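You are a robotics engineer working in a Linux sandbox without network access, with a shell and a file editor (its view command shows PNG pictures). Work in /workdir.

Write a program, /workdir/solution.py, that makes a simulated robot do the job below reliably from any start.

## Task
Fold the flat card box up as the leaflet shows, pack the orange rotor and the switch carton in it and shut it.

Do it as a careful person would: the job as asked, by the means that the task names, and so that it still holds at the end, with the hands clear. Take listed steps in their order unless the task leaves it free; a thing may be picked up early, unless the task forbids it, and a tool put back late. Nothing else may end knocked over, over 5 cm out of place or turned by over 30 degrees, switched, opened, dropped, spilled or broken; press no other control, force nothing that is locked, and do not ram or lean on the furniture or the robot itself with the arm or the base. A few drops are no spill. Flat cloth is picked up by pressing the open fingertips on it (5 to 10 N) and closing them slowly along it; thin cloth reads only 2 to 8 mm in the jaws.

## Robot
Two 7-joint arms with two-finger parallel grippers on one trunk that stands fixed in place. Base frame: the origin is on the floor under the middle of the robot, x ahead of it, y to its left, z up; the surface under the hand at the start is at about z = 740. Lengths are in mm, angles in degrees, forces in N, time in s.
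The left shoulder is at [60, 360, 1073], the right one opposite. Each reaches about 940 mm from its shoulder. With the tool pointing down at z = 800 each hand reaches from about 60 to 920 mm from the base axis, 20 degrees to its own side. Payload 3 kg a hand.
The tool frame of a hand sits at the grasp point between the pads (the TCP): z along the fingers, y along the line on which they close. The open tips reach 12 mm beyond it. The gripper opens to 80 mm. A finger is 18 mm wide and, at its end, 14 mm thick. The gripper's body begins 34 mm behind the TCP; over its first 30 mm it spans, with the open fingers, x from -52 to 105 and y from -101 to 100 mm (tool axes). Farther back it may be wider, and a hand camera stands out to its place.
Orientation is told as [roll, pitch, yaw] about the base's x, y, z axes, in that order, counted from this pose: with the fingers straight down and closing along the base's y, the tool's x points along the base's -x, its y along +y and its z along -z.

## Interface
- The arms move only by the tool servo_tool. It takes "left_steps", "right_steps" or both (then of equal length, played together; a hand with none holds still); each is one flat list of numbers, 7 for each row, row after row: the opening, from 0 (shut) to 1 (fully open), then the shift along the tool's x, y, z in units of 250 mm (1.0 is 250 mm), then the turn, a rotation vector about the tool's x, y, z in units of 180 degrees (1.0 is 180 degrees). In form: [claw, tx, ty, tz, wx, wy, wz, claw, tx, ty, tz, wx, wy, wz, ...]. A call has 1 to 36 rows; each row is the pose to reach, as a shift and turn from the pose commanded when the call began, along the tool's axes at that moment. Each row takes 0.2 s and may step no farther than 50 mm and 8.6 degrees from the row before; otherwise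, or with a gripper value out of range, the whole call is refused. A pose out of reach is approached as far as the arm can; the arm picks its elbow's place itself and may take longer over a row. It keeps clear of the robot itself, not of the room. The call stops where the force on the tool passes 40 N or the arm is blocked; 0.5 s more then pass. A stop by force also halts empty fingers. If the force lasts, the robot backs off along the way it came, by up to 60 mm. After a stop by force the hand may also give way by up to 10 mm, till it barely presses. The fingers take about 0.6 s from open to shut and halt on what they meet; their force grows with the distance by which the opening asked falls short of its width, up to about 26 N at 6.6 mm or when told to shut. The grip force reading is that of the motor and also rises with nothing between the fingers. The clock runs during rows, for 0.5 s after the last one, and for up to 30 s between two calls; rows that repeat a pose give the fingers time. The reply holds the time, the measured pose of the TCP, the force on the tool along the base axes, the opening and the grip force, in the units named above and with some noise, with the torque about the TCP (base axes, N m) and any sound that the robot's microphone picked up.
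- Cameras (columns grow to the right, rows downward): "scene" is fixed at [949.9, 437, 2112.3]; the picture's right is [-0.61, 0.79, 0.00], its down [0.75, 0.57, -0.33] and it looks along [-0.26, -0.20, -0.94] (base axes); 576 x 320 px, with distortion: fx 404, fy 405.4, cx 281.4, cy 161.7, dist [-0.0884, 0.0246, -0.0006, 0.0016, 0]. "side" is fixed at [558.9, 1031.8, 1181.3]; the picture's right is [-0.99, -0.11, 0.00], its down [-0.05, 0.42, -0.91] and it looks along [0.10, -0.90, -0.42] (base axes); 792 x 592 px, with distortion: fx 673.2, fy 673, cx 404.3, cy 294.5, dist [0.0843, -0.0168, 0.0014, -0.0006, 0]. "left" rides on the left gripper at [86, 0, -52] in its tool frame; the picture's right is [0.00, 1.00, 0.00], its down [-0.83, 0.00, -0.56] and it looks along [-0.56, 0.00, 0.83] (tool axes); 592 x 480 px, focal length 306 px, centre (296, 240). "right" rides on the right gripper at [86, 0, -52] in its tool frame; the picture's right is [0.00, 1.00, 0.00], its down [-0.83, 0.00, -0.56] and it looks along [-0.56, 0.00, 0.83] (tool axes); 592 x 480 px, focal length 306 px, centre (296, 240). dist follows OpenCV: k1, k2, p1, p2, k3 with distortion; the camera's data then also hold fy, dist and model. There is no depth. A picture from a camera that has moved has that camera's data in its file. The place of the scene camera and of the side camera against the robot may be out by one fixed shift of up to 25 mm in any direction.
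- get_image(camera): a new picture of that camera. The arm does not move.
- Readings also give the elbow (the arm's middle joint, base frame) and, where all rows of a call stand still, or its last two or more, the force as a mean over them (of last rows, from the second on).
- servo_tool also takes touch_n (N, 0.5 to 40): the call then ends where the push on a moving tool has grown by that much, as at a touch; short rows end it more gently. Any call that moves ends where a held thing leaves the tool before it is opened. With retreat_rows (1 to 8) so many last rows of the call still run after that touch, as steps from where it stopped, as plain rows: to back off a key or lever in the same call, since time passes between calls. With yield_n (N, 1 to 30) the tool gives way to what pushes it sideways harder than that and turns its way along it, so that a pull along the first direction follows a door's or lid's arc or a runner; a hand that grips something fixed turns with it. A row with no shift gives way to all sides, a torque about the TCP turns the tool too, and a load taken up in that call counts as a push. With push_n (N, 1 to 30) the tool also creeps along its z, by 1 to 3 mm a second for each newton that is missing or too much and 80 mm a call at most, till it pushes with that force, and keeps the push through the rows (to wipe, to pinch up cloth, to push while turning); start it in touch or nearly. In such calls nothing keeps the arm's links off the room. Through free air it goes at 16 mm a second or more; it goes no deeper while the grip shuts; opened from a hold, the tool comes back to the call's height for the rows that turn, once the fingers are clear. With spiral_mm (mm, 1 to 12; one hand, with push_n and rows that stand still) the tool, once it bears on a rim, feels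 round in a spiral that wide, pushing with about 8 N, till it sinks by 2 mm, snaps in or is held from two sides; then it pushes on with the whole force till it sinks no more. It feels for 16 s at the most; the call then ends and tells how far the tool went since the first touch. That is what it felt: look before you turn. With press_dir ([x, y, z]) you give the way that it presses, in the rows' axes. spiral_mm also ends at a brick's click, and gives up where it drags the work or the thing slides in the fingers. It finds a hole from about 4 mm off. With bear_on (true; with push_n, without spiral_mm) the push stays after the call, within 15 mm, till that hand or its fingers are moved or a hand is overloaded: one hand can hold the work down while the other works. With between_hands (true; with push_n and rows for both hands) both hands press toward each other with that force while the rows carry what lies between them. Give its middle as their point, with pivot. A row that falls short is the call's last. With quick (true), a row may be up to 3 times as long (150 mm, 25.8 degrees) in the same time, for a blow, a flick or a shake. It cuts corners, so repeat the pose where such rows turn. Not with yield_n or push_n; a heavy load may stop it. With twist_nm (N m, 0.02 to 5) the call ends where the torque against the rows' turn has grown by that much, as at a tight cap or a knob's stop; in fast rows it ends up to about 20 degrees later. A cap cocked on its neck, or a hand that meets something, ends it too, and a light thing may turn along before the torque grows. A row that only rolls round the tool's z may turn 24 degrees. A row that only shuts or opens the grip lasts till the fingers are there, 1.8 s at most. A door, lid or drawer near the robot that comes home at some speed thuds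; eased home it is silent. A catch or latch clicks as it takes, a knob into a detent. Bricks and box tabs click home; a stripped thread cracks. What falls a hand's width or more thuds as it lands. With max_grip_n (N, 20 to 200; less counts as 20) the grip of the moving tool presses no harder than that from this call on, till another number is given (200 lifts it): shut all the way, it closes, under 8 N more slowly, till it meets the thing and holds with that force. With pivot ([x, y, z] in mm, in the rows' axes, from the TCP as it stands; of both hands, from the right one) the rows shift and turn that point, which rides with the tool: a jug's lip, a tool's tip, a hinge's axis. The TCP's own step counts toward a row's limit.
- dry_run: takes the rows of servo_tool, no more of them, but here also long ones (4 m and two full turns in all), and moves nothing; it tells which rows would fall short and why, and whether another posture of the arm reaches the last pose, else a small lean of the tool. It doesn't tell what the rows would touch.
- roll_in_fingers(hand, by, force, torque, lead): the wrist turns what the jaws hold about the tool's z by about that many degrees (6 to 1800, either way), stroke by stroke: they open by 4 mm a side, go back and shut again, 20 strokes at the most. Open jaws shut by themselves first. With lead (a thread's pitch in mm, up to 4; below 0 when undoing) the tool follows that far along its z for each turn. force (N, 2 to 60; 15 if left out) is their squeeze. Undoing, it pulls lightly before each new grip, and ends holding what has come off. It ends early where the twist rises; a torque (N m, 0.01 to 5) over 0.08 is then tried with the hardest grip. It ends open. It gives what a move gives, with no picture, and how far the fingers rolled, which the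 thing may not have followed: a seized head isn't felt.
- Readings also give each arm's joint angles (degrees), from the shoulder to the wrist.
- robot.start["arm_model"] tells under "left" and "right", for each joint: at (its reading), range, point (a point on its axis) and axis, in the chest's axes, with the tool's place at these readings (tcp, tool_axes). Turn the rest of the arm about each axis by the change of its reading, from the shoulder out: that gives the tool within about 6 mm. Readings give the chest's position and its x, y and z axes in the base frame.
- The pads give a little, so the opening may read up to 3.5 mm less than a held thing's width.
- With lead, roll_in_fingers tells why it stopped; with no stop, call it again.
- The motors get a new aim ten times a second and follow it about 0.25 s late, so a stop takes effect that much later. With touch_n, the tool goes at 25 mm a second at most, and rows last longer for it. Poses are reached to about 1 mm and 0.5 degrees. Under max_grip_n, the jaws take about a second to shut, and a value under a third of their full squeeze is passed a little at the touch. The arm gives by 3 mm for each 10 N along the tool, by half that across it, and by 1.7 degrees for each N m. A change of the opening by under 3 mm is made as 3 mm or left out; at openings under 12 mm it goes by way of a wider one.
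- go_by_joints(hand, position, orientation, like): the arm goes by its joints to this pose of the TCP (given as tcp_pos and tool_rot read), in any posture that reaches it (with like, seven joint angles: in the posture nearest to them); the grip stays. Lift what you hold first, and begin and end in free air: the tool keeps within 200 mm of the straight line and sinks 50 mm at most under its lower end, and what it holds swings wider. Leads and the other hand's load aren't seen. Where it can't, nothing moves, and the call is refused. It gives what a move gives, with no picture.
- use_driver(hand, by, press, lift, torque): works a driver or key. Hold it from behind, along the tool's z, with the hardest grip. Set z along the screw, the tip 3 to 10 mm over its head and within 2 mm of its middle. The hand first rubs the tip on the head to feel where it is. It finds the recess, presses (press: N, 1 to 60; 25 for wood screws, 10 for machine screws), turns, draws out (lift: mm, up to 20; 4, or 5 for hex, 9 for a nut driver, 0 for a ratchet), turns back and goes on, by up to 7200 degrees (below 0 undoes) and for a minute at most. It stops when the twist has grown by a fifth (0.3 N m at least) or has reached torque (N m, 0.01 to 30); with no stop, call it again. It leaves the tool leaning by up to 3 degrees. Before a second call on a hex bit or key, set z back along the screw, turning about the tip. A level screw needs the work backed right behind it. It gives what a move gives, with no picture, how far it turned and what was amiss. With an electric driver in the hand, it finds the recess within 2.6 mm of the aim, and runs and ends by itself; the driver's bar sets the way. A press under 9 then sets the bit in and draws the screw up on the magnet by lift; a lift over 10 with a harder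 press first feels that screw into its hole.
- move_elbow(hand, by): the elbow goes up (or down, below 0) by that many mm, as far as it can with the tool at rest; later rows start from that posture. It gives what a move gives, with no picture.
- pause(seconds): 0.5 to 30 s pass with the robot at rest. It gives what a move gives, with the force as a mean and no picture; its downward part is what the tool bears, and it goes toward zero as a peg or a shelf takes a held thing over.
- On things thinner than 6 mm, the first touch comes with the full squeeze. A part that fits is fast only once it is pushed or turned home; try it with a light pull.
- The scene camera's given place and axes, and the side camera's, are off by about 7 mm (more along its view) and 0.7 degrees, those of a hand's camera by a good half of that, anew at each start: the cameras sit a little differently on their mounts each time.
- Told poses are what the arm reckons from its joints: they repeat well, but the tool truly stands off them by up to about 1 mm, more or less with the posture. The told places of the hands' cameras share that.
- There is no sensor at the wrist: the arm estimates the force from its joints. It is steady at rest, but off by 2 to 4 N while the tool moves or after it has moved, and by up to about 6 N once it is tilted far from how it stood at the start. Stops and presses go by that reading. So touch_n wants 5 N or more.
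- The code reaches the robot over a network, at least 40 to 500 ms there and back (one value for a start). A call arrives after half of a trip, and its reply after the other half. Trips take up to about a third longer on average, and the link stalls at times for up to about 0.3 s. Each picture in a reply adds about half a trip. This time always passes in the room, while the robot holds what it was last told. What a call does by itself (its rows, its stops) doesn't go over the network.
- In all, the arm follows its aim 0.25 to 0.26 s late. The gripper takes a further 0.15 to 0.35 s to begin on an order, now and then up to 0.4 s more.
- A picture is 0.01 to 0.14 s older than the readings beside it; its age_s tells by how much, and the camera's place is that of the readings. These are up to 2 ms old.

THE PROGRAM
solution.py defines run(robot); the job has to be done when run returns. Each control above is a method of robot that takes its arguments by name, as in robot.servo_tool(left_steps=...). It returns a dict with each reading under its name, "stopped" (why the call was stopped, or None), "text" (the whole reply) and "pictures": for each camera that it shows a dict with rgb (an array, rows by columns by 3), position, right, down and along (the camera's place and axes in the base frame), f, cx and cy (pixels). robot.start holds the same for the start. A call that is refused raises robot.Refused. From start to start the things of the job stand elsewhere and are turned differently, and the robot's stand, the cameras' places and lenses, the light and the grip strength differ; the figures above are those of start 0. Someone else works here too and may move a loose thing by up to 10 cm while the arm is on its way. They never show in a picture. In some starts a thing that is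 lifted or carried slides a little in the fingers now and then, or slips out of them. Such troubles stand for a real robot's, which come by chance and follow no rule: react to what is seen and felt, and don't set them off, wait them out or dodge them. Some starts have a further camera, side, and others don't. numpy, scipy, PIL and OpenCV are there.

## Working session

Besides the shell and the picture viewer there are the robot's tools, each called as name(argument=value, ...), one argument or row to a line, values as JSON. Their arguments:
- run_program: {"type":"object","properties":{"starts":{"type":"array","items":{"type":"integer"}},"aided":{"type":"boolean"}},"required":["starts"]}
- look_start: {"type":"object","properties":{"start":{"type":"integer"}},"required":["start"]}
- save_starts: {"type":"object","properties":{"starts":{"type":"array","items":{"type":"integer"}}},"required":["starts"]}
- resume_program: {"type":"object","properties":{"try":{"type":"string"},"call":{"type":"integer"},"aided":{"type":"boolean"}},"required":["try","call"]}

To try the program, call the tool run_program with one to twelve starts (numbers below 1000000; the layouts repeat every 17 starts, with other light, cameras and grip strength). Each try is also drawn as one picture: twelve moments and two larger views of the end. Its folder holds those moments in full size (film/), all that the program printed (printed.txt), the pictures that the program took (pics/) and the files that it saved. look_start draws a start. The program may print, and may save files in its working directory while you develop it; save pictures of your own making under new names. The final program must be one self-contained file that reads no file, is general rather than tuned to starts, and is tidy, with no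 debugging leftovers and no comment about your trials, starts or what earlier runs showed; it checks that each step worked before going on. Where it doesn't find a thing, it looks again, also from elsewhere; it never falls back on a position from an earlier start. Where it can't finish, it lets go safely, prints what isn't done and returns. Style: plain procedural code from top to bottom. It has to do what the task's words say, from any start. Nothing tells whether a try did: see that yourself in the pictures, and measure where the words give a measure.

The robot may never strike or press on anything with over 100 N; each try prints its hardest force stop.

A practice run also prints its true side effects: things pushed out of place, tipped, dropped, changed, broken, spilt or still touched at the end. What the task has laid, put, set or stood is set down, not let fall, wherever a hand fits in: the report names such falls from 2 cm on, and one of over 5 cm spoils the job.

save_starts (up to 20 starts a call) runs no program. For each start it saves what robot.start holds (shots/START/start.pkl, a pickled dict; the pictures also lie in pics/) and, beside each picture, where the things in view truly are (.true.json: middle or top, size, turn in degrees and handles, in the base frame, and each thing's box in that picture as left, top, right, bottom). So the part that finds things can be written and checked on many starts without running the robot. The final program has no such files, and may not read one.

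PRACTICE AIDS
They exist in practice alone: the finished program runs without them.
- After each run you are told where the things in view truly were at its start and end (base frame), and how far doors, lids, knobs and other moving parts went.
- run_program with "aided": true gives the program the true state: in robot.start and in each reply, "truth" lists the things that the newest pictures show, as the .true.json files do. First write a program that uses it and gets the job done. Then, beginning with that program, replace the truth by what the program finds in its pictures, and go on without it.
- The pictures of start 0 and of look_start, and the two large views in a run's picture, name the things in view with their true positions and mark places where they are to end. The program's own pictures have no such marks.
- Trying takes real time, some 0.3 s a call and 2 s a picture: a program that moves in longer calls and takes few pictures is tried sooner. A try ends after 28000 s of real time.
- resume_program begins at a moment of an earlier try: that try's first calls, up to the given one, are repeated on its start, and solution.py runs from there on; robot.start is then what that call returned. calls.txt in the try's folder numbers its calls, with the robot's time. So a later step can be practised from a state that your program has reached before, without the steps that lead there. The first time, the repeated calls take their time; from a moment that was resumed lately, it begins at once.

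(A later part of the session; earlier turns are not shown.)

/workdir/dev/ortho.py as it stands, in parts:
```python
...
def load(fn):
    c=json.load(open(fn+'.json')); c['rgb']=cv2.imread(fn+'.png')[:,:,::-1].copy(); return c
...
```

```bash
cd /workdir; cat src/b_vision.py; cat src/z_dev.py; cat src/extra.py; cat dev/L dev/D dev/F; cat dev/mont.py
```

```text
# ---------------------------------------------------------------- looking

def take_view(hand):
    picture = note(S['robot'].get_image(camera=hand))['pictures'][hand]
    dev_record(hand)  #dev
    return make_view(picture, hand)


def adopt(model):
    S['model'] = model
    set_box(*model[POSE])


def overviews():
    """Yield both hands' views of the table from high up, from one place after another."""
    for x, left, right in ((500, 260, -120), (600, 170, -260), (440, 380, -20)):
        go(**{hand: raised(hand, 290) for hand in HANDS})
        go(**{hand: place([x, y, TABLE + 310], turn(V, 10) @ DOWN, width=80) for hand, y in zip(HANDS, (left, right))}, hold=1)
        yield [take_view(hand) for hand in HANDS]


def leave_overview():
    x, y, _ = S['box']
    go(left=place([x - 40, max(y, 60) + 200, TABLE + 240], across('left')), right=place([520, -110, TABLE + 240], across('right')))


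def find_box():
    """Search the whole table for the box; returns the views that show it."""
    for views in overviews():
        model = search_box(views, S['model'])
        if box_shows(views, model):
            adopt(model)
            return views
    raise GiveUp('finding the box')


def search_item(name):
    """Search the whole table for an item."""
    for views in overviews():
        spot = spot_item(name, views)
        if spot is not None:
            return spot
    raise GiveUp('finding the ' + name)


def find_item(name):
    """Find an item again with the right hand, which hovers where it last was."""
    spot = spot_item(name, [take_view('right')])
    if spot is None:
        move('right', within_reach(raised('right', 230)), hold=1)
        spot = spot_item(name, [take_view('right')])
    if spot is None:
        spot = search_item(name)
        leave_overview()
        go_home()
    S['items'][name] = spot


def survey():
    """Find the blank, both items and the table's edges."""
    views = find_box()
    for name in ('rotor', 'carton'):
        spot = spot_item(name, views)
        S['items'][name] = search_item(name) if spot is None else spot
    map_table(views)
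    stage('survey')  #dev
    leave_overview()


def look(chains=(), loose=()):
    """Bring the hands home and measure the box again; see fit_box for the arguments."""
    for _ in range(4):
        try:
            go_home()
        except Trouble as trouble:
            print('lifting the hands: %s' % trouble)
            log('TROUBLE home', str(trouble)[:90])  #dev
            continue
        expected = np.r_[S['box'], S['model'][3:]]
        S['views'] = [take_view(hand) for hand in HANDS]
        model = fit_box(S['views'], expected, chains, loose)
        if not box_shows(S['views'], model):
            find_box()
            leave_overview()
            continue
        adopt(model)
        if np.all(np.abs(model - expected)[POSE] < (35, 35, 10)):
            return
    raise GiveUp('finding the box')


def calibrate():
    """Measure the hands' cameras against the flat blank; the folding wants it known to about a millimetre."""
    for _ in range(3):
        look()
        before = S['model']
        go(left=pose([-55, 255, 200], DOWN), right=within_reach(pose([-55, -125, 200], DOWN)), hold=1)
        views = [take_view(hand) for hand in HANDS] + S['views']
        adopt(fit_mounts(views, before))
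        if box_overlap(views, S['model']) > 0.8 * box_overlap(views, S['model'], 'clear'):
            stage('calib')  #dev
            return go_home()
        adopt(before)
    raise GiveUp('measuring the blank')

import pickle, json
np.set_printoptions(precision=1, suppress=True, linewidth=200)
DEV = dict(T={}, calls=0, shown={}, rec=[])
TN = {'near side': 'left side', 'far side': 'right side', 'near front ear': 'left front ear', 'far front ear': 'right front ear', 'near back ear': 'left back ear', 'far back ear': 'right back ear', 'front wall': 'front wall', 'wall top': 'wall top', 'inner wall': 'inner wall', 'back wall': 'back wall', 'lid': 'lid', 'flap': 'lid flap', 'near wing': 'left lid wing', 'far wing': 'right lid wing'}
SH = dict(zip(TN, 'Ns Fs NF FF NB FB fw wt iw bw lid flap Nw Fw'.split()))
LAY = {(639,216):(468,-255),(599,76):(357,-310),(634,163):(457,-250),(665,265):(514,-196),(605,74):(386,-270),(746,295):(510,-289),(696,204):(482,-290),(670,100):(500,-320),(570,187):(360,-250),(655,-17):(503,-345),(644,115):(332,-300),(568,65):(350,-310),(652,215):(460,-235),(587,126):(421,-255),(569,142):(360,-290),(539,113):(421,-260),(535,155):(414,-245)}
AM = {'left': {'at': [22.4, -3.34, 4.91, 120.94, 0.4, 62.33, 27.03], 'point': [[60.0, 360.0, 0.0], [60.0, 360.0, 0.0], [43.0, 367.0, 315.5], [116.2, 329.2, 320.3], [452.7, 156.1, 215.4], [452.7, 156.1, 215.4], [531.1, 115.8, 108.5]], 'axis': [[0.0, 0.0, -1.0], [0.3811, 0.9245, 0.0], [0.0539, -0.0222, -0.9983], [0.4587, 0.8886, 0.005], [-0.7885, 0.4044, 0.4635], [0.4558, 0.8901, -0.0012], [-0.0004, 0.0015, 1.0]], 'tcp': [531.1, 115.6, 8.5], 'tool_axes': [[-1.0, 0.0016, -0.0004], [0.0016, 1.0, -0.0015], [0.0004, -0.0015, -1.0]]}, 'right': {'at': [2.9, -10.7, 4.22, 139.84, 1.01, 50.85, 6.4], 'point': [[60.0, -360.0, 0.0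], [60.0, -360.0, 0.0], [1.4, -363.0, 310.5], [81.8, -352.8, 325.8], [429.3, -312.3, 147.2], [429.3, -312.3, 147.2], [516.7, -302.4, 40.2]], 'axis': [[0.0, 0.0, 1.0], [-0.0507, 0.9987, 0.0], [-0.1855, -0.0094, 0.9826], [-0.1228, 0.9923, -0.0137], [0.7705, 0.0866, -0.6315], [-0.1117, 0.9937, 0.0], [-0.0001, 0.0, -1.0]], 'tcp': [516.7, -302.4, -59.8], 'tool_axes': [[-1.0, -0.0002, 0.0001], [-0.0002, 1.0, 0.0], [-0.0001, 0.0, -1.0]]}}
def fk(h, q):
    m = AM[h]; Rr = np.eye(3); t = np.zeros(3); P = []; A = []
    for p, a, d in zip(m['point'], m['axis'], np.array(q) - m['at']):
        p = np.array(p); a = np.array(a); P.append(Rr @ p + t); A.append(Rr @ a)
        Q = Rotation.from_rotvec(a * np.radians(d)).as_matrix(); t = t + Rr @ (p - Q @ p); Rr = Rr @ Q
    o = np.array([0, 0, 1073.0])
    return np.array(P) + o, np.array(A), Rr @ np.array(m['tcp']) + t + o, Rr @ np.array(m['tool_axes']).T
def caps(h, q):
    P, A, p, R = fk(h, q); w = P[5]; b = A[5] * (1 if h == 'right' else -1); f = A[4] * np.sign(A[4] @ (w - P[3])); x, y, z = R.T
    return {'upper': (P[1], P[2], 65), 'elbow': (P[3] - 55 * A[3], P[3] + 55 * A[3], 58), 'fore': (w - 310 * f, w - 210 * f, 58), 'thin': (w - 200 * f + 70 * b, w + 80 * b, 32),
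            'head': (w, w + 75 * b, 50), 'l6': (w, p - 207 * z, 48), 'l7': (p - 130 * z, p - 250 * z, 45), 'body': (p - 65 * z - 72 * y, p - 65 * z + 72 * y, 32),
            'block': (p - 50 * z - 38 * x, p - 110 * z - 38 * x, 16), 'cam': (p - 56 * z + 88 * x, p - 100 * z + 40 * x, 18)}
def gap(ql, qr):
    a = caps('left', ql); b = caps('right', qr); s = np.linspace(0, 1, 14)[:, None]; best = []
    for i, (p0, p1, r) in a.items():
        for j, (q0, q1, t) in b.items():
            best.append((np.linalg.norm((p0 + s * (p1 - p0))[:, None] - (q0 + s * (q1 - q0))[None], axis=2).min() - r - t, i, j))
    return min(best)
def swivel(h, q=None):
    P, A, p, R = fk(h, q); ax = P[5] - P[1]; ax /= np.linalg.norm(ax); e = P[3] - P[1]; e -= ax * (e @ ax)
    up = np.array([0, 0, 1.]) - ax * ax[2]; up /= np.linalg.norm(up); out = np.cross(up, ax) * (1 if h == 'left' else -1)
    return np.degrees(np.arctan2(e @ out, e @ up))
def log(*a, file='log.txt'):
    with open(file, 'a') as f: print(*a, file=f)
def detail(*a): log(*a, file='detail.txt')
def dev_note(r):
    DEV['calls'] += 1
    for t in r.get('truth') or []: DEV['T'][t['name'].replace('flat card box ', '')] = t
    DEV['seen'] = [t['name'].replace('flat card box ', '') for t in r.get('truth') or []]
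    S.setdefault('fresh', set()).update(DEV['seen'])
    extra = [l for l in r['text'].split('\n') if l and not l.startswith(('left_', 'right_', 'chest', 'clock', 'left joints', 'right joints', 'stops so far', 'picture', 'camera'))]
    extra = ' | '.join(extra).replace('(the readings are from after the stop); the commanded pose is now the measured one', '').replace('; the commanded pose is now the measured one', '')
    if extra and 'left_tcp_pos' in r and not r.get('pictures'): detail('   >>', extra[:170])
    if 'leant' in extra or 'thud' in extra or 'crack' in extra: log('   >>', extra[:120])
def dev_start(robot):
    global RESUME
    RESUME, STATE = RESUMES[min(RESUMES, key=lambda c: abs(c - robot.start['clock']))] if robot.start['clock'] > 1 else (0, None)
    dev_note(robot.start); DEV['calls'] = RESUME
    if RESUME:
        S.update(STATE); adopt(S['model']); S['margins'] = np.full((225, 325), 99.); S['views'] = [take_view(h) for h in HANDS]
        if S['clicks'] and angle('front wall') > 82 and angle('wall top') + angle('inner wall') > 155:
            S['model'][[HINGE[n] for n in NAMES[1:] if 'side' in n or 'ear' in n.split() or n in ('front wall', 'wall top', 'inner wall')]] = 89.5
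def true_box():
    T = DEV['T']; b = T['flat card box']; yaw = b['yaw']; c = np.array(b['centre'], float)
    ref = {'left side': (-91.5, 0), 'right side': (91.5, 0), 'front wall': (0, -86.5), 'back wall': (0, 86.5)}
    if abs(T.get('back wall', {'now': 9})['now']) < 1.5:
        ref['lid'] = (0, 139.5)
        if abs(T.get('lid', {'now': 9})['now']) < 1.5: ref['lid flap'] = (0, 302.4)
    ks = [k for k in ref if k in S['fresh']]
    if len(ks) >= 3:
        A = np.array([(0, 0)] + [ref[k] for k in ks], float); Q = np.array([c[:2]] + [T[k]['pivot'][:2] for k in ks], float); a = A - A.mean(0); q = Q - Q.mean(0)
        y = np.degrees(np.arctan2((a[:, 0] * q[:, 1] - a[:, 1] * q[:, 0]).sum(), (a * q).sum())); yaw = np.clip(y, yaw - .5, yaw + .5)
        c = Q.mean(0) - turn(Z, yaw)[:2, :2] @ A.mean(0)
    return np.array([c[0], c[1], yaw])
def dev_record(c):
    T = DEV['T']
    if c == 'left': S['fresh'] = set(DEV['seen'])
    if 'flat card box' in T:
        log(json.dumps(dict(call=DEV['calls'], cam=c, box=list(true_box()), angles={k: T[v]['now'] for k, v in TN.items() if v in T}, seen=DEV['seen'], items={n: T[n] for n in ('orange rotor', 'switch carton') if n in T}, hands={h: [measured(h)[0].tolist(), measured(h)[1].tolist(), opening(h)] for h in HANDS})), file='truth.jsonl')
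    else: log(json.dumps(dict(call=DEV['calls'], cam=c, model=list(S['model']))), file='truth.jsonl')
def dev_angles(every=False):
    T = DEV['T']; out = []
    for k, v in TN.items():
        if v in T and (abs(T[v]['now'] - DEV['shown'].get((every, k), 0)) > 0.9): DEV['shown'][every, k] = T[v]['now']; out.append('%s=%.0f' % (SH[k], T[v]['now']))
    return ' '.join(out)
def st(tag):
    r = S['reply']; s = '%s #%d t=%.0f ' % (tag, DEV['calls'], r['clock'])
    for h in HANDS:
        p, R = measured(h); q = in_box(p + R[:, 2] * 12)
        if q[2] < 150 or 'lift' in tag: s += '%s %.0f %.0f %.1f F %.0f %.0f %.0f%s ' % (h[0].upper(), *q, *(S['axes'].T @ r[h + '_wrist_force']), ' w%.0f' % opening(h) if opening(h) > 1 else '')
    g = gap(r['left_joint angles'], r['right_joint angles'])
    s += 'sw%.0f/%.0f ' % tuple(swivel(h, r[h + '_joint angles']) for h in HANDS) + ('gap%.0f %s-%s ' % g if g[0] < 22 else '')
    if 'flat card box' in DEV['T']:
        b = DEV['T']['flat card box']; s += '| %.0f %.0f y%.0f%s ' % (*in_box(b['centre'])[:2], b['yaw'], ' t%.0f' % b['tilt'] if b['tilt'] else '') + dev_angles()
    detail(s.replace('-0 ', '0 '))
def stage(what):
    s = '%s #%d t=%.0f box %.0f %.0f %.1f ' % (''.join(w[:5] for w in what.replace('the ', '').split()), DEV['calls'], S['reply']['clock'], *S['box'])
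    T = DEV['T']
    if 'flat card box' in T: s += 'e %.1f %.1f %.1f ' % tuple(S['box'] - true_box())
    for k, v in TN.items():
        tr = T[v]['now'] if v in T else None
        if abs(angle(k) - DEV['shown'].get(('v', k), 0)) > 3.5 or tr is not None and abs(tr - DEV['shown'].get(('t', k), 0)) > 3.5:
            DEV['shown']['v', k] = angle(k); DEV['shown']['t', k] = tr or 0; s += '%s=%.0f%s ' % (SH[k], angle(k), '' if tr is None else '/%.0f' % tr)
    if any(w in what for w in ('aside', 'nearer', 'survey')): s += ' '.join('%s %.0f %.0f %.0f' % (k, *v) for k, v in S['items'].items())
    if 'survey' in what: s += ' edge %.0f' % S['edge']
    if 'pack' in what:
        for k in S['items']:
            q = spot_item(k, S['views'])
            if q is not None: s += '%s %.0f %.0f %.0f ' % (k, *in_box([*q[:2], 0])[:2], q[2])
    log(s); detail('==', s)
    with np.printoptions(precision=4): log(DEV['calls'], repr({k: S[k] for k in ('model', 'items', 'edge', 'work', 'clicks') if k in S}).replace('\n', ''), file='states.txt')

def fold_lid(): raise GiveUp('exp')
def withdraw(): pass
#!/bin/bash
# L [run]: stage logs of all tries of a run
n=${1:-$(ls /workdir/runs | tail -1 | cut -c1-3)}
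for d in /workdir/runs/${n}_*; do echo "# $(basename $d)"; cat $d/log.txt | sed 's/  */ /g; s/-0\.0/0/g'; done
#!/bin/bash
# D try from to : detail lines between call numbers
awk -v a=$2 -v b=$3 '{if(match($0,/#[0-9]+/)) n=substr($0,RSTART+1,RLENGTH-1)+0; if(n>=a&&n<=b) print}' /workdir/runs/$1/detail.txt | sed 's/ t=[0-9]*//; s/  */ /g' | cut -c1-${4:-140}
#!/bin/bash
# F try [lines]: compact right-hand detail
cat /workdir/runs/$1/detail.txt | sed -E 's/#[0-9]+ t=[0-9]+ //; s/L [-0-9. ]+F [-0-9 ]+w[0-9]+ //; s/sw[-0-9\/]+ //; s/(Ns|Fs|NF|FF|NB|FB)=[0-9]+ ?//g' | head -${2:-60}
import sys
from PIL import Image, ImageDraw
import os
args=sys.argv[1:]
rot=False; cols=3; sc=1.0
while args[0].startswith('-'):
    a=args.pop(0)
    if a=='-r': rot=True
    elif a=='-c': cols=int(args.pop(0))
    elif a=='-s': sc=float(args.pop(0))
ims=[Image.open(a).convert('RGB') for a in args]
if rot: ims=[i.rotate(180) for i in ims]
ims=[i.resize((int(i.width*sc),int(i.height*sc)),Image.LANCZOS) for i in ims]
W=max(i.width for i in ims);H=max(i.height for i in ims)
cols=min(cols,len(ims))
m=Image.new('RGB',(W*cols,H*((len(ims)+cols-1)//cols)))
for j,i in enumerate(ims):
    ImageDraw.Draw(i).text((3,3),os.path.basename(args[j]),fill=(255,255,0))
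    m.paste(i,((j%cols)*W,(j//cols)*H))
m.save('/workdir/dev/m.png')
```

View /workdir/start0/pics/000_scene.png

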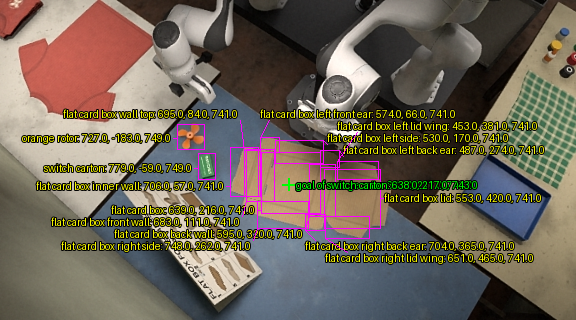

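```bash
cd /workdir; ls pics | head -30; ls dev/*.png; ls runs | tail -20; find . -name "*leaf*" | head; du -sh runs; df -h . | tail -1
```

```text
dev/m.png
dev/m0.png
dev/m1.png
064_start21
064_start23
064_start24
064_start25
065_start17
065_start18
065_start20
065_start22
065_start26
065_start27
065_start29
065_start30
065_start32
065_start33
065_start38
065_start42
066_start32
067_start22
068_start22
069_start22
963M	runs
/dev/vda        252G  2.5G   79G   3% /
```

```bash
cd /workdir; dev/L 065 | cut -c1-150 | grep -E "^#|TROUB|GIVE|survey|>>"
```

```text
# 065_start17
GIVEUP bringing the blank into reach
# 065_start18
GIVEUP folding and locking the front wall
# 065_start20
TROUBLE drawing the rotor nearer stopped in row 11 (right hand): the force on the tool passed its limit at 40 N
# 065_start22
TROUBLE moving the carton aside the carton is not in the fingers
GIVEUP folding and locking the front wall
# 065_start26
TROUBLE drawing the rotor nearer the rotor lies too far away
TROUBLE drawing the rotor nearer the rotor lies too far away
TROUBLE drawing the rotor nearer the rotor lies too far away
TROUBLE drawing the rotor nearer the rotor lies too far away
TROUBLE drawing the rotor nearer the rotor lies too far away
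TROUBLE drawing the rotor nearer the rotor lies too far away
GIVEUP drawing the rotor nearer
# 065_start27
TROUBLE folding the near wing stopped in row 4 (left hand): the force on the tool passed its limit at 52 N
# 065_start29
GIVEUP bringing the blank into reach
# 065_start30
# 065_start32
GIVEUP folding and locking the front wall
# 065_start33
TROUBLE bringing the blank into reach stopped in row 2 (left hand): the force on the tool passed its limit at 41 N
TROUBLE folding the near wing stopped in row 3 (left hand): the force on the tool passed its limit at 50 N
TROUBLE folding the near wing stopped in row 4 (left hand): the force on the tool passed its limit at 40 N
GIVEUP folding the near wing
# 065_start38
TROUBLE packing the rotor the rotor is not in the fingers
# 065_start42
TROUBLE folding the near wing stopped in row 4 (left hand): the force on the tool passed its limit at 40 N
TROUBLE folding the near wing stopped in row 3 (left hand): the force on the tool passed its limit at 40 N
TROUBLE folding the near wing stopped in row 3 (left hand): the force on the tool passed its limit at 40 N
GIVEUP folding the near wing
```

```bash
cd /workdir; ls shots | head -40; ls shots/0 2>/dev/null; ls runs/065_start38; ls runs/065_start38/pics | head -10; cat start0/pics/000_scene.true.json 2>/dev/null | head -50
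```

```text
0
1
10
11
12
13
14
15
16
2
3
4
5
6
7
8
9
pics
start.pkl
calls.txt
detail.txt
film
film.png
log.txt
pics
printed.txt
solution.py
states.txt
truth.jsonl
000_left.json
000_left.png
000_right.json
000_right.png
000_scene.json
000_scene.png
000_side.json
000_side.png
003_left.json
003_left.png
```

```bash
cd /workdir; python3 - <<'E'
import json,glob
for f in sorted(glob.glob('shots/*/pics/*true.json')):
    d=json.load(open(f))
    L=d if isinstance(d,list) else d.get('things',d)
    for t in L:
        if 'leaf' in t['name']: print(f,t)
E
python3 dev/mont.py -c 4 -s 0.5 shots/{0,2,4,6,8,10,12,14}/pics/000_right.png
```

```text
shots/13/pics/000_left.true.json {'name': 'leaflet', 'centre': [914.0, 175.0, 873.0], 'size': [420.0, 193.0, 265.0], 'yaw': -81.0, 'tilt': 0, 'foot_top_z': [740.0, 1005.0], 'box': [63, 226, 428, 480]}
shots/13/pics/000_right.true.json {'name': 'leaflet', 'centre': [914.0, 175.0, 873.0], 'size': [420.0, 193.0, 265.0], 'yaw': -81.0, 'tilt': 0, 'foot_top_z': [740.0, 1005.0], 'box': [377, 329, 592, 480]}
shots/13/pics/000_scene.true.json {'name': 'leaflet', 'centre': [914.0, 175.0, 873.0], 'size': [420.0, 193.0, 265.0], 'yaw': -81.0, 'tilt': 0, 'foot_top_z': [740.0, 1005.0], 'box': [179, -9, 365, 78]}
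shots/13/pics/000_side.true.json {'name': 'leaflet', 'centre': [914.0, 175.0, 873.0], 'size': [420.0, 193.0, 265.0], 'yaw': -81.0, 'tilt': 0, 'foot_top_z': [740.0, 1005.0], 'box': [-7, 67, 288, 371]}
shots/14/pics/000_left.true.json {'name': 'leaflet', 'centre': [859.0, 189.0, 873.0], 'size': [420.0, 193.0, 265.0], 'yaw': -95.0, 'tilt': 0, 'foot_top_z': [740.0, 1005.0], 'box': [0, 223, 410, 480]}
shots/14/pics/000_right.true.json {'name': 'leaflet', 'centre': [859.0, 189.0, 873.0], 'size': [420.0, 193.0, 265.0], 'yaw': -95.0, 'tilt': 0, 'foot_top_z': [740.0, 1005.0], 'box': [468, 242, 592, 457]}
shots/14/pics/000_scene.true.json {'name': 'leaflet', 'centre': [859.0, 189.0, 873.0], 'size': [420.0, 193.0, 265.0], 'yaw': -95.0, 'tilt': 0, 'foot_top_z': [740.0, 1005.0], 'box': [94, 106, 222, 225]}
shots/14/pics/000_side.true.json {'name': 'leaflet', 'centre': [859.0, 189.0, 873.0], 'size': [420.0, 193.0, 265.0], 'yaw': -95.0, 'tilt': 0, 'foot_top_z': [740.0, 1005.0], 'box': [38, 101, 379, 364]}
```

View /workdir/dev/m.png

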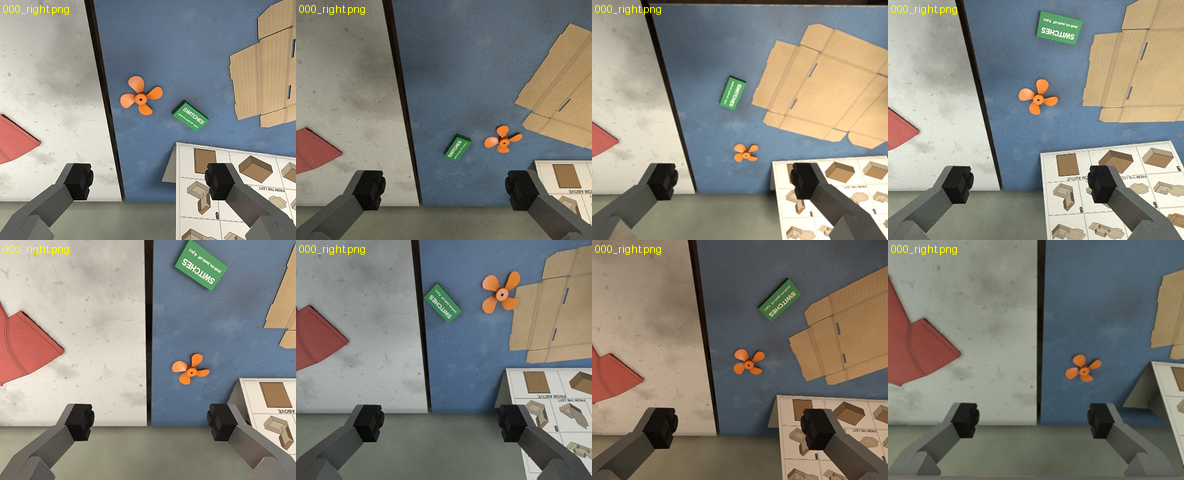

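```bash
cd /workdir; ls runs | head -8; ls runs/002*/pics runs/003*/pics 2>/dev/null | head -40; ls runs/002* 
```

```text
002_start6
003_start0
004_start1
005_start1
006_start1
007_start1
008_start1
009_start1
runs/002_start6/pics:
000_left.json
000_left.png
000_right.json
000_right.png
000_scene.json
000_scene.png
000_side.json
000_side.png
002_left.json
002_left.png
004_left.json
004_left.png
007_left.json
007_left.png
009_left.json
009_left.png
012_left.json
012_left.png
014_left.json
014_left.png
017_left.json
017_left.png

runs/003_start0/pics:
000_left.json
000_left.png
000_right.json
000_right.png
000_scene.json
000_scene.png
000_side.json
000_side.png
003_side.json
003_side.png
006_side.json
006_side.png
010_side.json
010_side.png
013_side.json
calls.txt
film
film.png
pics
printed.txt
solution.py
```

```bash
cd /workdir; python3 dev/mont.py -r -c 2 -s 1.2 runs/002_start6/pics/00{2,4}_left.png
```

```text
(no output)
```

View /workdir/dev/m.png

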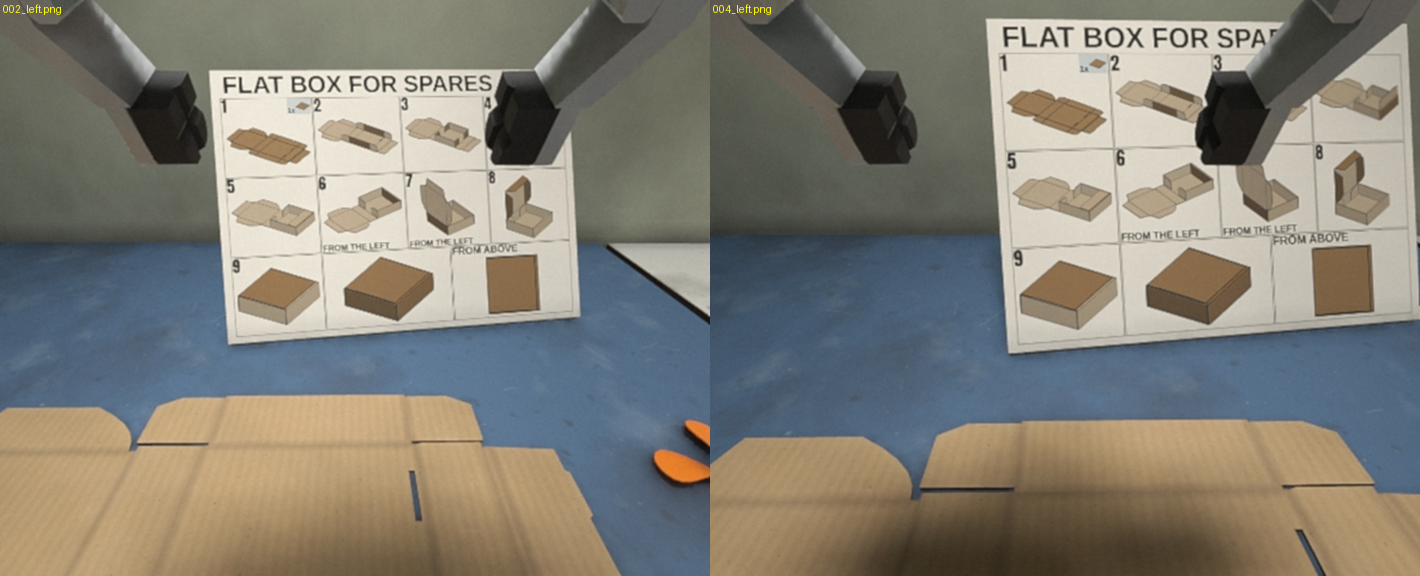

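```bash
cd /workdir; rm src/extra.py; dev/F 069_start22 70 | cut -c1-130; grep -n "lift_front" -A22 runs/065_start38/solution.py | sed -n 1,32p
```

```text
hold | 0 0 y2 
pinch R 88 -53 21.1 F 2 -1 1 w12 | 0 0 y2 
home out 10 | -1 0 y1 
== foldifarfrontear box 595 145 1.0 e -0.7 -0.2 -0.2 /74 /73 /82 /90 /89 /89 
hold | 1 0 y1 
pinch R -88 -52 20.5 F 0 1 0 w8 | 1 0 y1 
home out 13 | 2 0 y1 
== foldinearfrontear box 596 145 1.3 e -0.6 -0.4 -0.2 /89 
ears held R 1 -214 129.2 F 0 1 0 | 1 0 y1 
 table 0.5 sag 0.7 R 1 -215 1.0 F 0 -2 2 | 1 0 y1 
 creep d0 z0.4 R 0 -211 1.0 F -1 -3 4 | 1 0 y1 
 creep d-2 z0.4 R 1 -210 1.0 F -2 -6 5 | 1 0 y1 
 creep d-4 z0.4 R 1 -210 1.0 F -3 -10 6 | 2 0 y1 
c55 R 1 -186 45.4 F 1 -6 0 | 2 13 y1 fw=12 wt=13 iw=12
rest R 1 -221 19.8 F 0 0 -1 | 2 13 y1 fw=0 wt=0 iw=-0
l0 R 1 -201 4.8 F 0 0 0 | 2 13 y1 
l2 R 1 -199 5.4 F 0 1 0 | 2 13 y1 
l6 R 1 -196 15.9 F -1 0 0 | 2 13 y1 
l10 R 1 -191 26.8 F 0 1 0 | 2 13 y1 
l14 R 0 -184 37.8 F -1 1 1 | 2 13 y1 
l18 R 0 -180 45.1 F 0 1 1 | 1 13 y1 
l22 R 1 -174 53.3 F 0 1 -1 | 1 13 y1 
l26 R 1 -169 59.7 F 0 0 0 | 1 13 y1 
l30 R 0 -161 66.2 F 1 1 -1 | 1 13 y1 
l34 R 0 -155 71.3 F 1 1 0 | 1 13 y1 
l38 R 0 -147 76.3 F -1 0 1 | 1 14 y1 
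l42 R 1 -140 81.2 F 0 1 0 | 1 14 y1 
l46 R 1 -131 84.0 F 0 0 0 | 1 14 y1 
psi25 R 0 -77 59.5 F -1 0 2 w42 | 1 14 y1 
B z30 w38 R 0 -68 31.1 F 1 2 0 w38 | 1 14 y1 
B z24 w30 R 0 -72 24.1 F 1 2 -1 w30 gap21 block-body | 1 14 y1 
B z15 w27 R 0 -74 14.4 F 0 1 0 w27 | 1 14 y1 
B z14 w22 R 1 -76 13.4 F 1 1 0 w22 | 0 14 y1 
B z14 w17 R 1 -78 13.3 F 1 2 0 w17 | 0 14 y1 
B z13 w13 R 1 -81 12.2 F 0 1 0 w13 | 0 14 y1 
B z8 w13 R 1 -81 7.8 F 0 0 0 w13 | 0 14 y1 
z15 w13.0 R 1 -81 14.2 F 1 2 -1 w13 | 0 14 y1 
z15 w7.5 R 1 -81 14.2 F 1 2 -1 w8 | 0 14 y1 
z0 w7.5 R 1 -80 3.5 F -2 -1 8 w8 | 0 15 y1 
z1 w13.0 R 1 -80 3.5 F 1 1 6 w13 | 1 14 y1 
z-1 w13.0 R 1 -80 3.5 F -1 1 10 w13 | 1 14 y1 
z15 w13.0 R 1 -81 14.0 F 1 1 -2 w13 | 1 13 y1 
z15 w6.0 R 1 -81 14.6 F 1 1 -2 w6 | 1 13 y1 
z0 w6.0 R 1 -81 3.6 F -1 -1 8 w6 | 1 13 y1 
z1 w13.0 R 1 -80 3.6 F 1 0 7 w13 | 1 13 y1 
z-1 w13.0 R 1 -80 3.6 F -1 -2 11 w13 | 1 13 y1 
z15 w13.0 R 1 -81 14.6 F 1 1 0 w13 | 0 13 y1 
z15 w8.5 R 1 -81 14.6 F 1 1 0 w9 | 0 13 y1 
z0 w8.5 R 1 -81 3.6 F -2 -2 9 w9 | 0 13 y1 
z1 w13.0 R 1 -80 3.6 F 0 0 7 w13 | 1 12 y1 
z-1 w13.0 R 1 -80 3.6 F 0 -1 10 w13 | 1 12 y1 
z15 w13.0 R 1 -81 14.6 F 0 1 -1 w13 | 0 12 y1 
z15 w5.0 R 1 -81 14.6 F 0 1 -1 w6 | 0 12 y1 
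z0 w5.0 R 1 -81 3.5 F -3 -1 8 w6 | 1 12 y1 
z1 w13.0 R 1 -80 3.5 F -1 1 6 w13 | 1 12 y1 
z-1 w13.0 R 1 -80 3.5 F -2 0 9 w13 | 1 12 y1 
home out 15 | 0 12 y1 
== foldiandlockifrontwall box 596 156 0.8 e -0.4 -0.9 -0.2 wt=-23/0 iw=26/0 
ears held R 0 -214 130.1 F 1 0 -1 | 1 1 y1 
 table 0.5 sag 0.4 R 0 -215 0.8 F 2 -2 2 | 1 1 y1 
 creep d0 z0.1 R 0 -210 0.9 F 0 -3 3 | 1 1 y1 
 creep d-2 z0.1 R 0 -210 0.9 F -1 -6 4 | 1 1 y1 
 creep d-4 z0.1 R 0 -210 1.0 F -1 -9 4 | 2 1 y1 
c55 R 0 -186 46.8 F 2 -7 4 | 2 3 y1 wt=36 iw=18
rest R 1 -221 19.9 F 1 1 1 | 2 3 y1 wt=15 iw=5
l0 R 1 -202 4.8 F 0 -1 0 | 2 2 y1 
l2 R 1 -201 5.3 F 0 -4 2 | 2 2 y1 
l6 R 1 -197 16.9 F 0 -2 0 | 2 3 y1 fw=2 wt=21 iw=8
l10 R 0 -192 27.8 F 1 -2 1 | 2 3 y1 fw=7 wt=24 iw=9
l14 R 1 -186 37.5 F -1 -2 0 | 2 3 y1 fw=9 wt=27 iw=11
899:def lift_front(flat):
900-    """Lift the free edge of the front strip by friction, get under it and push it upright."""
901-    def edge(a, push, drop, lean):
902-        c, s = cos_sin(np.cumsum([a, a / 2, a / 2]))
903-        lengths = [53.1, 6.9, 51.5]
904-        return behind(-86.5 - c @ lengths - 1.5 * s[2] + push, 1.5 + s @ lengths - 1.5 * c[2] + drop, lean)
905-
906-    if flat:
907-        d, z = catch_edge('right', lambda d, z: behind(-198 - d, z, -2), -V, 5, step=2)
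908-        move('right', [edge(a, -d, z, -2 if a < 17 else 0) for a in (1, 2, 4, 6, 8, 10, 12, 14, 16, 19, 22, 25, 28, 31, 34)], hold=1)
909-        st('t34')  #dev
910-        move('right', [edge(a, -d * (a - 10) / 24, z, 0) for a in range(30, 9, -4)], hold=1)
911-    move('right', behind(-208, 22))
912-    move('right', [behind(-208, 5), behind(-198, 6), behind(-194, 10)], step=5, hold=1)
913-    move('right', [edge(a, 3, -12, min(8, a / 3)) for a in (10, 13, 16, 20, 24, 28, 32, 36, 40, 43, 46)], hold=1)
914-    st('t46')  #dev
915-
916-
917-def roll_front_over():
918-    """Open the jaws behind the upright strip and roll its inner wall over the ears."""
919-    def over(a, radius, lean):
920-        return behind(*(np.array([0, -85.5, 54.6]) + radius * ray(a) + 1.5 * ray(a + 90))[1:], lean, 42)
921-
--
969:        lift_front(bend < 14)
970-        roll_front_over()
971-    else:
972-        gather_front()
973-    lock_tabs()
974-
975-
976-def front_is_locked():
```

```bash
cd /workdir; for s in 42 27; do grep -n -B9 -A1 "force on the tool passed" runs/065_start$s/detail.txt | head -14 | sed -E 's/ t=[0-9]+//' | cut -c1-170; echo; done; grep -h survey runs/06[45]*/log.txt | sed -E 's/.*box/box/' | cut -c1-150
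```

```text
70-hold #207 L 0 340 130.7 F -1 -1 0 R 0 172 5.6 F -4 -6 20 w50 sw-1/20 
71- table -0.6 sag -0.4 #212 L 149 262 2.2 F 1 -1 2 R 0 172 5.6 F -2 -3 18 w50 sw-0/20 
72- creep d-1 z-1.8 #213 L 145 263 2.3 F 8 0 -1 R -1 172 5.8 F -2 -3 18 w50 sw-0/20 
73- creep d-4 z-1.8 #214 L 143 265 2.7 F 11 1 -1 R -2 172 5.7 F -4 -3 18 w50 sw-0/21 
74-a30 #215 L 137 265 24.2 F 8 3 -3 R -2 172 5.7 F -4 -3 18 w50 sw-0/21 
75-top #219 L 63 263 12.8 F -1 -1 5 R -2 173 5.7 F -3 -2 17 w50 sw1/21 
76-home out 1 #224 sw0/7 
77-== foldifarwing #226 box 536 143 2.5 NF=90 FF=90 wt=90 iw=90 Fw=87 
78-hold #233 L 0 340 130.6 F -1 -2 1 R -1 171 5.8 F -3 -7 20 w50 sw-2/21 
79:   >> stopped in row 4 (left hand): the force on the tool passed its limit at 40 N 
80-trouble #238 L -149 262 2.8 F -1 -2 1 R -1 171 6.1 F 0 -1 3 w50 sw-1/21 
81-home out -1 #241 sw-0/8 
82-== foldinearwing #243 box 539 143 1.8 
83-hold #251 L -2 341 130.3 F 0 -2 0 R 1 172 5.9 F -4 -5 20 w50 sw-1/21 

74-hold #224 L 0 340 131.2 F 0 0 -2 R 0 171 6.2 F -5 -6 19 w50 sw1/21 
75- table 0.8 sag -1.2 #229 L 148 262 3.8 F 3 0 -1 R 0 172 6.2 F -4 -5 18 w50 sw7/21 
76- creep d-1 z-1.2 #230 L 145 263 4.1 F 11 2 -3 R 0 172 6.0 F -5 -4 18 w50 sw7/21 
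77- creep d-4 z-1.2 #231 L 143 264 4.5 F 14 3 -2 R -1 172 6.1 F -6 -4 18 w50 sw7/21 
78-a30 #232 L 137 264 26.5 F 12 7 -4 R -1 172 6.1 F -6 -5 18 w50 sw7/21 
79-top #236 L 63 261 13.9 F 1 -1 2 R -1 172 6.1 F -5 -3 17 w50 sw7/21 
80-home out -1 #241 sw-0/7 
81-== foldifarwing #243 box 541 152 2.3 NF=90 FF=90 wt=90 Fw=89 
82-hold #250 L -1 340 131.7 F 1 0 -1 R 0 171 5.9 F -5 -5 18 w50 sw0/21 
83:   >> stopped in row 4 (left hand): the force on the tool passed its limit at 52 N 
84-trouble #255 L -150 263 3.7 F 1 1 -2 w6 R 1 172 6.6 F -1 -1 2 w50 sw3/21 
```

```bash
cd /workdir; grep -h "^surve" runs/06[45]*/log.txt | sed -E 's/^surve #[0-9]+ t=[0-9]+ //' | cut -c1-150; sed -n 232,239p runs/065_start42/calls.txt | cut -c1-260; cat dev/arm.py | head -60
```

```text
box 606 78 -17.4 e 0.7 3.7 -0.5 rotor 825 -149 77 carton 592 -192 157 edge 400
box 700 204 0.0 e 3.6 0.4 -1.0 rotor 758 -108 110 carton 606 -72 79 edge 504
box 678 102 0.0 e 7.8 1.6 -0.6 rotor 852 -263 90 carton 690 -198 101 edge 508
box 574 188 1.2 e 3.6 1.4 -1.0 rotor 776 -153 109 carton 543 -173 62 edge 352
box 640 220 24.0 rotor 735 -185 139 carton 790 -60 52 edge 504
box 600 72 0.0 rotor 601 -233 135 carton 424 -195 28 edge 352
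box 670 268 -4.2 rotor 862 -50 0 carton 633 -108 139 edge 504
box 742 294 16.2 rotor 739 -70 11 carton 604 -31 150 edge 500
box 658 -18 -6.6 rotor 921 -149 56 carton 574 -297 144 edge 504
box 646 118 7.8 rotor 596 -126 85 carton 625 -262 43 edge 352
box 658 218 30.0 rotor 758 -97 71 carton 581 -37 136 edge 456
box 584 132 17.4 rotor 753 -131 111 carton 555 -204 15 edge 400
box 540 114 14.4 rotor 674 -129 0 carton 476 -198 68 edge 380
box 530 154 7.2 rotor 707 -180 71 carton 505 -115 157 edge 384
box 608 74 -17.4 rotor 816 -145 165 carton 591 -189 159 edge 404
box 570 190 2.4 rotor 782 -154 109 carton 543 -173 60 edge 352
232 391.3 s servo_tool
233 392.3 s servo_tool
234 394.7 s servo_tool
235 396.1 s servo_tool
236 397.3 s servo_tool
237 399.9 s servo_tool
238 401.4 s servo_tool
239 403.8 s servo_tool
AM = {'left': {'at': [22.4, -3.34, 4.91, 120.94, 0.4, 62.33, 27.03], 'point': [[60.0, 360.0, 0.0], [60.0, 360.0, 0.0], [43.0, 367.0, 315.5], [116.2, 329.2, 320.3], [452.7, 156.1, 215.4], [452.7, 156.1, 215.4], [531.1, 115.8, 108.5]], 'axis': [[0.0, 0.0, -1.0], [0.3811, 0.9245, 0.0], [0.0539, -0.0222, -0.9983], [0.4587, 0.8886, 0.005], [-0.7885, 0.4044, 0.4635], [0.4558, 0.8901, -0.0012], [-0.0004, 0.0015, 1.0]], 'tcp': [531.1, 115.6, 8.5], 'tool_axes': [[-1.0, 0.0016, -0.0004], [0.0016, 1.0, -0.0015], [0.0004, -0.0015, -1.0]]}, 'right': {'at': [2.9, -10.7, 4.22, 139.84, 1.01, 50.85, 6.4], 'point': [[60.0, -360.0, 0.0], [60.0, -360.0, 0.0], [1.4, -363.0, 310.5], [81.8, -352.8, 325.8], [429.3, -312.3, 147.2], [429.3, -312.3, 147.2], [516.7, -302.4, 40.2]], 'axis': [[0.0, 0.0, 1.0], [-0.0507, 0.9987, 0.0], [-0.1855, -0.0094, 0.9826], [-0.1228, 0.9923, -0.0137], [0.7705, 0.0866, -0.6315], [-0.1117, 0.9937, 0.0], [-0.0001, 0.0, -1.0]], 'tcp': [516.7, -302.4, -59.8], 'tool_axes':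 [[-1.0, -0.0002, 0.0001], [-0.0002, 1.0, 0.0], [-0.0001, 0.0, -1.0]]}}
def fk(h, q):
    m = AM[h]; Rr = np.eye(3); t = np.zeros(3); P = []; A = []
    for p, a, d in zip(m['point'], m['axis'], np.array(q) - m['at']):
        p = np.array(p); a = np.array(a); P.append(Rr @ p + t); A.append(Rr @ a)
        Q = Rot.from_rotvec(a * np.radians(d)).as_matrix(); t = t + Rr @ (p - Q @ p); Rr = Rr @ Q
    o = np.array([0, 0, 1073.0])
    return np.array(P) + o, np.array(A), Rr @ np.array(m['tcp']) + t + o, Rr @ np.array(m['tool_axes']).T
def caps(h, q):
    P, A, p, R = fk(h, q); w = P[5]; b = A[5] * (1 if h == 'right' else -1); f = A[4] * np.sign(A[4] @ (w - P[3])); x, y, z = R.T
    return {'upper': (P[1], P[2], 65), 'elbow': (P[3] - 55 * A[3], P[3] + 55 * A[3], 58), 'fore': (w - 310 * f, w - 210 * f, 58), 'thin': (w - 200 * f + 70 * b, w + 80 * b, 32),
            'head': (w, w + 75 * b, 50), 'l6': (w, p - 207 * z, 48), 'l7': (p - 130 * z, p - 250 * z, 45), 'body': (p - 65 * z - 72 * y, p - 65 * z + 72 * y, 32),
            'block': (p - 50 * z - 38 * x, p - 110 * z - 38 * x, 16), 'cam': (p - 56 * z + 88 * x, p - 100 * z + 40 * x, 18)}
def gap(ql, qr):
    a = caps('left', ql); b = caps('right', qr); s = np.linspace(0, 1, 14)[:, None]; best = []
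    for i, (p0, p1, r) in a.items():
        for j, (q0, q1, t) in b.items():
            best.append((np.linalg.norm((p0 + s * (p1 - p0))[:, None] - (q0 + s * (q1 - q0))[None], axis=2).min() - r - t, i, j))
    return min(best)
def clear():
    r = S['last']; g = gap(r['left_joint angles'], r['right_joint angles'])
    with open('joints.txt', 'a') as f: print('%.0f' % r['clock'], r['left_joint angles'], r['right_joint angles'], '%.0f %s %s' % g, '%.0f %.0f' % (swivel('left'), swivel('right')), file=f)
    if g[0] < 25 and (g[0] < S.get('gap', 99) - 4 or g[1:] != S.get('who')): log('   gap %.0f %s-%s' % g); S['gap'] = g[0]; S['who'] = g[1:]
    if g[0] > 40: S['gap'] = 99
def swivel(h, q=None):
    if q is None: q = S['last'][h + '_joint angles']
    P, A, p, R = fk(h, q); ax = P[5] - P[1]; ax /= np.linalg.norm(ax); e = P[3] - P[1]; e -= ax * (e @ ax)
    up = np.array([0, 0, 1.]) - ax * ax[2]; up /= np.linalg.norm(up); out = np.cross(up, ax) * (1 if h == 'left' else -1)
    return np.degrees(np.arctan2(e @ out, e @ up))
def elbow(h, by):
    r = note(S['robot'].move_elbow(hand=h, by=by)); log('elbow', h, '%.0f' % swivel(h), r['text'][:80].split('\n')[0])
```

```bash
cd /workdir; grep -A12 "force on the tool passed" runs/065_start27/detail.txt | sed -E 's/ t=[0-9]+//' | cut -c1-150; for s in 38 30 20; do echo $s; grep -B6 "== foldinearwing" runs/065_start$s/detail.txt | sed -E 's/ t=[0-9]+//' | cut -c1-120; done; python3 - <<'E'
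import pickle
d=pickle.load(open('/workdir/shots/0/start.pkl','rb'))
print(d['arm_model']['left'])
E
```

```text
   >> stopped in row 4 (left hand): the force on the tool passed its limit at 52 N 
trouble #255 L -150 263 3.7 F 1 1 -2 w6 R 1 172 6.6 F -1 -1 2 w50 sw3/21 
home out -1 #258 sw-0/7 
== foldinearwing #260 box 543 153 1.5 
hold #268 L -1 341 130.1 F 1 1 -2 R 0 171 6.2 F -6 -5 18 w50 sw2/22 
 table 0.6 sag 0.2 #273 L -149 262 3.6 F 0 0 0 R 0 171 6.3 F -5 -3 19 w50 sw6/22 
 creep d-1 z-0.0 #274 L -143 262 3.5 F -3 1 1 R 0 171 6.3 F -4 -3 19 w50 sw6/22 
 creep d-4 z-0.0 #275 L -142 263 3.6 F -7 2 2 R 1 171 6.4 F -3 -3 18 w50 sw6/22 
a30 #276 L -134 262 25.2 F 2 -1 -4 R 2 172 6.3 F -1 -1 18 w50 sw4/22 
top #280 L -62 262 12.2 F 3 -1 2 R 4 171 6.6 F 3 0 17 w49 sw5/22 
home out -1 #285 sw-0/7 
== foldinearwing #287 box 541 151 0.1 Nw=89 
hold #295 L 0 340 129.8 F 0 0 -2 R 0 171 6.4 F -4 -4 19 w50 sw3/22 
38
 table -2.5 sag -0.6 #246 L -149 261 1.4 F -1 0 1 R 0 172 7.0 F -4 -2 21 w50 sw6/21 
 creep d-1 z-2.1 #247 L -144 262 0.9 F -6 3 1 R 0 172 7.0 F -3 -1 20 w50 sw6/21 
 creep d-4 z-2.1 #248 L -142 262 0.9 F -9 4 1 R 2 172 6.9 F 0 -1 19 w50 sw6/21 
a30 #249 L -137 261 22.3 F -7 1 -2 R 3 172 7.4 F 2 -1 19 w50 sw4/21 
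top #253 L -62 261 12.8 F 1 1 6 R 3 172 6.9 F 3 1 18 w50 sw6/21 
home out -26 #258 sw-5/7 
== foldinearwing #260 box 499 151 1.7 Nw=89 
30
 table 0.3 sag -0.6 #292 L -150 262 3.3 F -2 0 2 R 0 172 5.2 F -5 -4 18 w50 sw3/18 
 creep d-1 z-1.1 #293 L -144 262 3.2 F -4 1 3 R 0 172 5.2 F -5 -4 18 w50 sw2/18 
 creep d-4 z-1.1 #294 L -143 263 3.4 F -9 1 4 R 1 172 5.4 F -3 -2 17 w50 sw2/18 
a30 #295 L -135 262 24.3 F 0 -1 -2 R 2 172 5.4 F -1 -2 17 w50 sw2/18 
top #299 L -64 262 11.5 F 0 -1 0 R 4 172 5.4 F 4 0 15 w49 sw2/18 
home out 2 #304 sw0/5 
== foldinearwing #306 box 580 108 -0.9 Nw=11 
hold #314 L -1 341 130.5 F 1 1 0 R 0 172 5.4 F -5 -5 20 w50 sw1/18 
top #318 L -62 263 13.0 F 2 0 4 R 1 172 5.4 F -1 0 19 w50 sw3/18 
home out 5 #323 sw1/5 
== foldinearwing #325 box 581 109 -0.9 Nw=88 
20
 creep d-1 z-1.6 #330 L -144 262 2.0 F -2 -2 -2 R 1 172 5.3 F -4 -2 20 w50 sw6/29 
 creep d-4 z-1.6 #331 L -142 262 1.7 F -7 -1 -1 R 2 172 5.5 F -2 -1 19 w50 sw6/28 
 creep d-7 z-1.6 #332 L -140 262 1.6 F -9 3 0 R 3 171 5.4 F 1 -1 19 w50 sw6/28 
a30 #333 L -135 262 22.1 F -7 2 -4 R 3 171 5.6 F 2 -1 19 w50 sw4/28 
top #337 L -62 261 13.8 F 1 -3 5 R 4 171 5.5 F 3 0 18 w50 sw4/28 
home out 6 #342 sw1/15 
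== foldinearwing #344 box 595 91 -0.1 Nw=87 
{'at': [6.28, -7.2, 5.81, 134.86, 0.92, 52.28, 11.51], 'range': [[-164.0, 164.0], [-99.0, 99.0], [-164.0, 164.0], [6.0, 174.0], [-164.0, 164.0], [-33.0, 179.0], [-209.0, 119.0]], 'point': [[60.0, 360.0, 0.0], [60.0, 360.0, 0.0], [20.7, 364.3, 313.5], [100.7, 347.1, 323.8], [447.6, 275.3, 154.2], [447.6, 275.3, 154.2], [533.9, 257.8, 47.3]], 'axis': [[0.0, 0.0, -1.0], [0.1094, 0.994, 0.0], [0.1245, -0.0137, -0.9921], [0.2087, 0.9779, 0.0127], [-0.7754, 0.1575, 0.6115], [0.1991, 0.98, 0.0], [-0.0004, 0.0001, 1.0]], 'slides': [False, False, False, False, False, False, False], 'tcp': [533.9, 257.7, -52.7], 'tool_axes': [[-1.0, -0.0005, -0.0004], [-0.0005, 1.0, -0.0001], [0.0004, -0.0001, -1.0]]}
```

```bash
cd /workdir; cat dev/kin.py | head -50; ls runs/065_start42/film
```

```text
exec(open('/workdir/dev/lib.py').read()); exec(open('/workdir/dev/arm.py').read()); exec(open('/workdir/dev/steps.py').read())
from scipy.optimize import least_squares
LIM={'left':[[-164,164],[-99,99],[-164,164],[6,174],[-164,164],[-33,179],[-209,119]]}
LIM['right']=LIM['left']
def swivel(h,q):
    P,A,p,R=fk(h,q); ax=P[5]-P[1]; ax/=np.linalg.norm(ax); e=P[3]-P[1]; e-=ax*(e@ax)
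    up=np.array([0,0,1.])-ax*ax[2]; up/=np.linalg.norm(up); out=np.cross(up,ax)*(1 if h=='left' else -1)
    return np.degrees(np.arctan2(e@out,e@up))
def ik(h,w,sw=5):
    p,R,_=w
    def f(q):
        P,A,pp,RR=fk(h,q); return np.r_[pp-p,200*Rot.from_matrix(RR.T@R).as_rotvec(),(swivel(h,q)-sw)*.3]
    q0=[-10,25,20,110,0,45,-45] if h=='left' else [40,30,5,100,0,45,-45]
    r=least_squares(f,q0,bounds=np.array(LIM[h],float).T); return r.x,np.abs(r.fun[:6]).max()
def box(x,y,yaw=0): S['Bp']=np.array([x,y,740.]); S['BR']=rz(yaw)
def ev(l,r,sl=5,sr=5):
    ql,el=ik('left',l,sl); qr,er=ik('right',r,sr); g=gap(ql,qr)
    return '%4.0f %s-%s'%g+(' L!%.0f'%el if el>1 else '')+(' R!%.0f'%er if er>1 else '')
00_0s.png
01_25s.png
02_47s.png
03_73s.png
04_96s.png
05_127s.png
06_161s.png
07_202s.png
08_253s.png
09_317s.png
10_395s.png
11_468s.png
```

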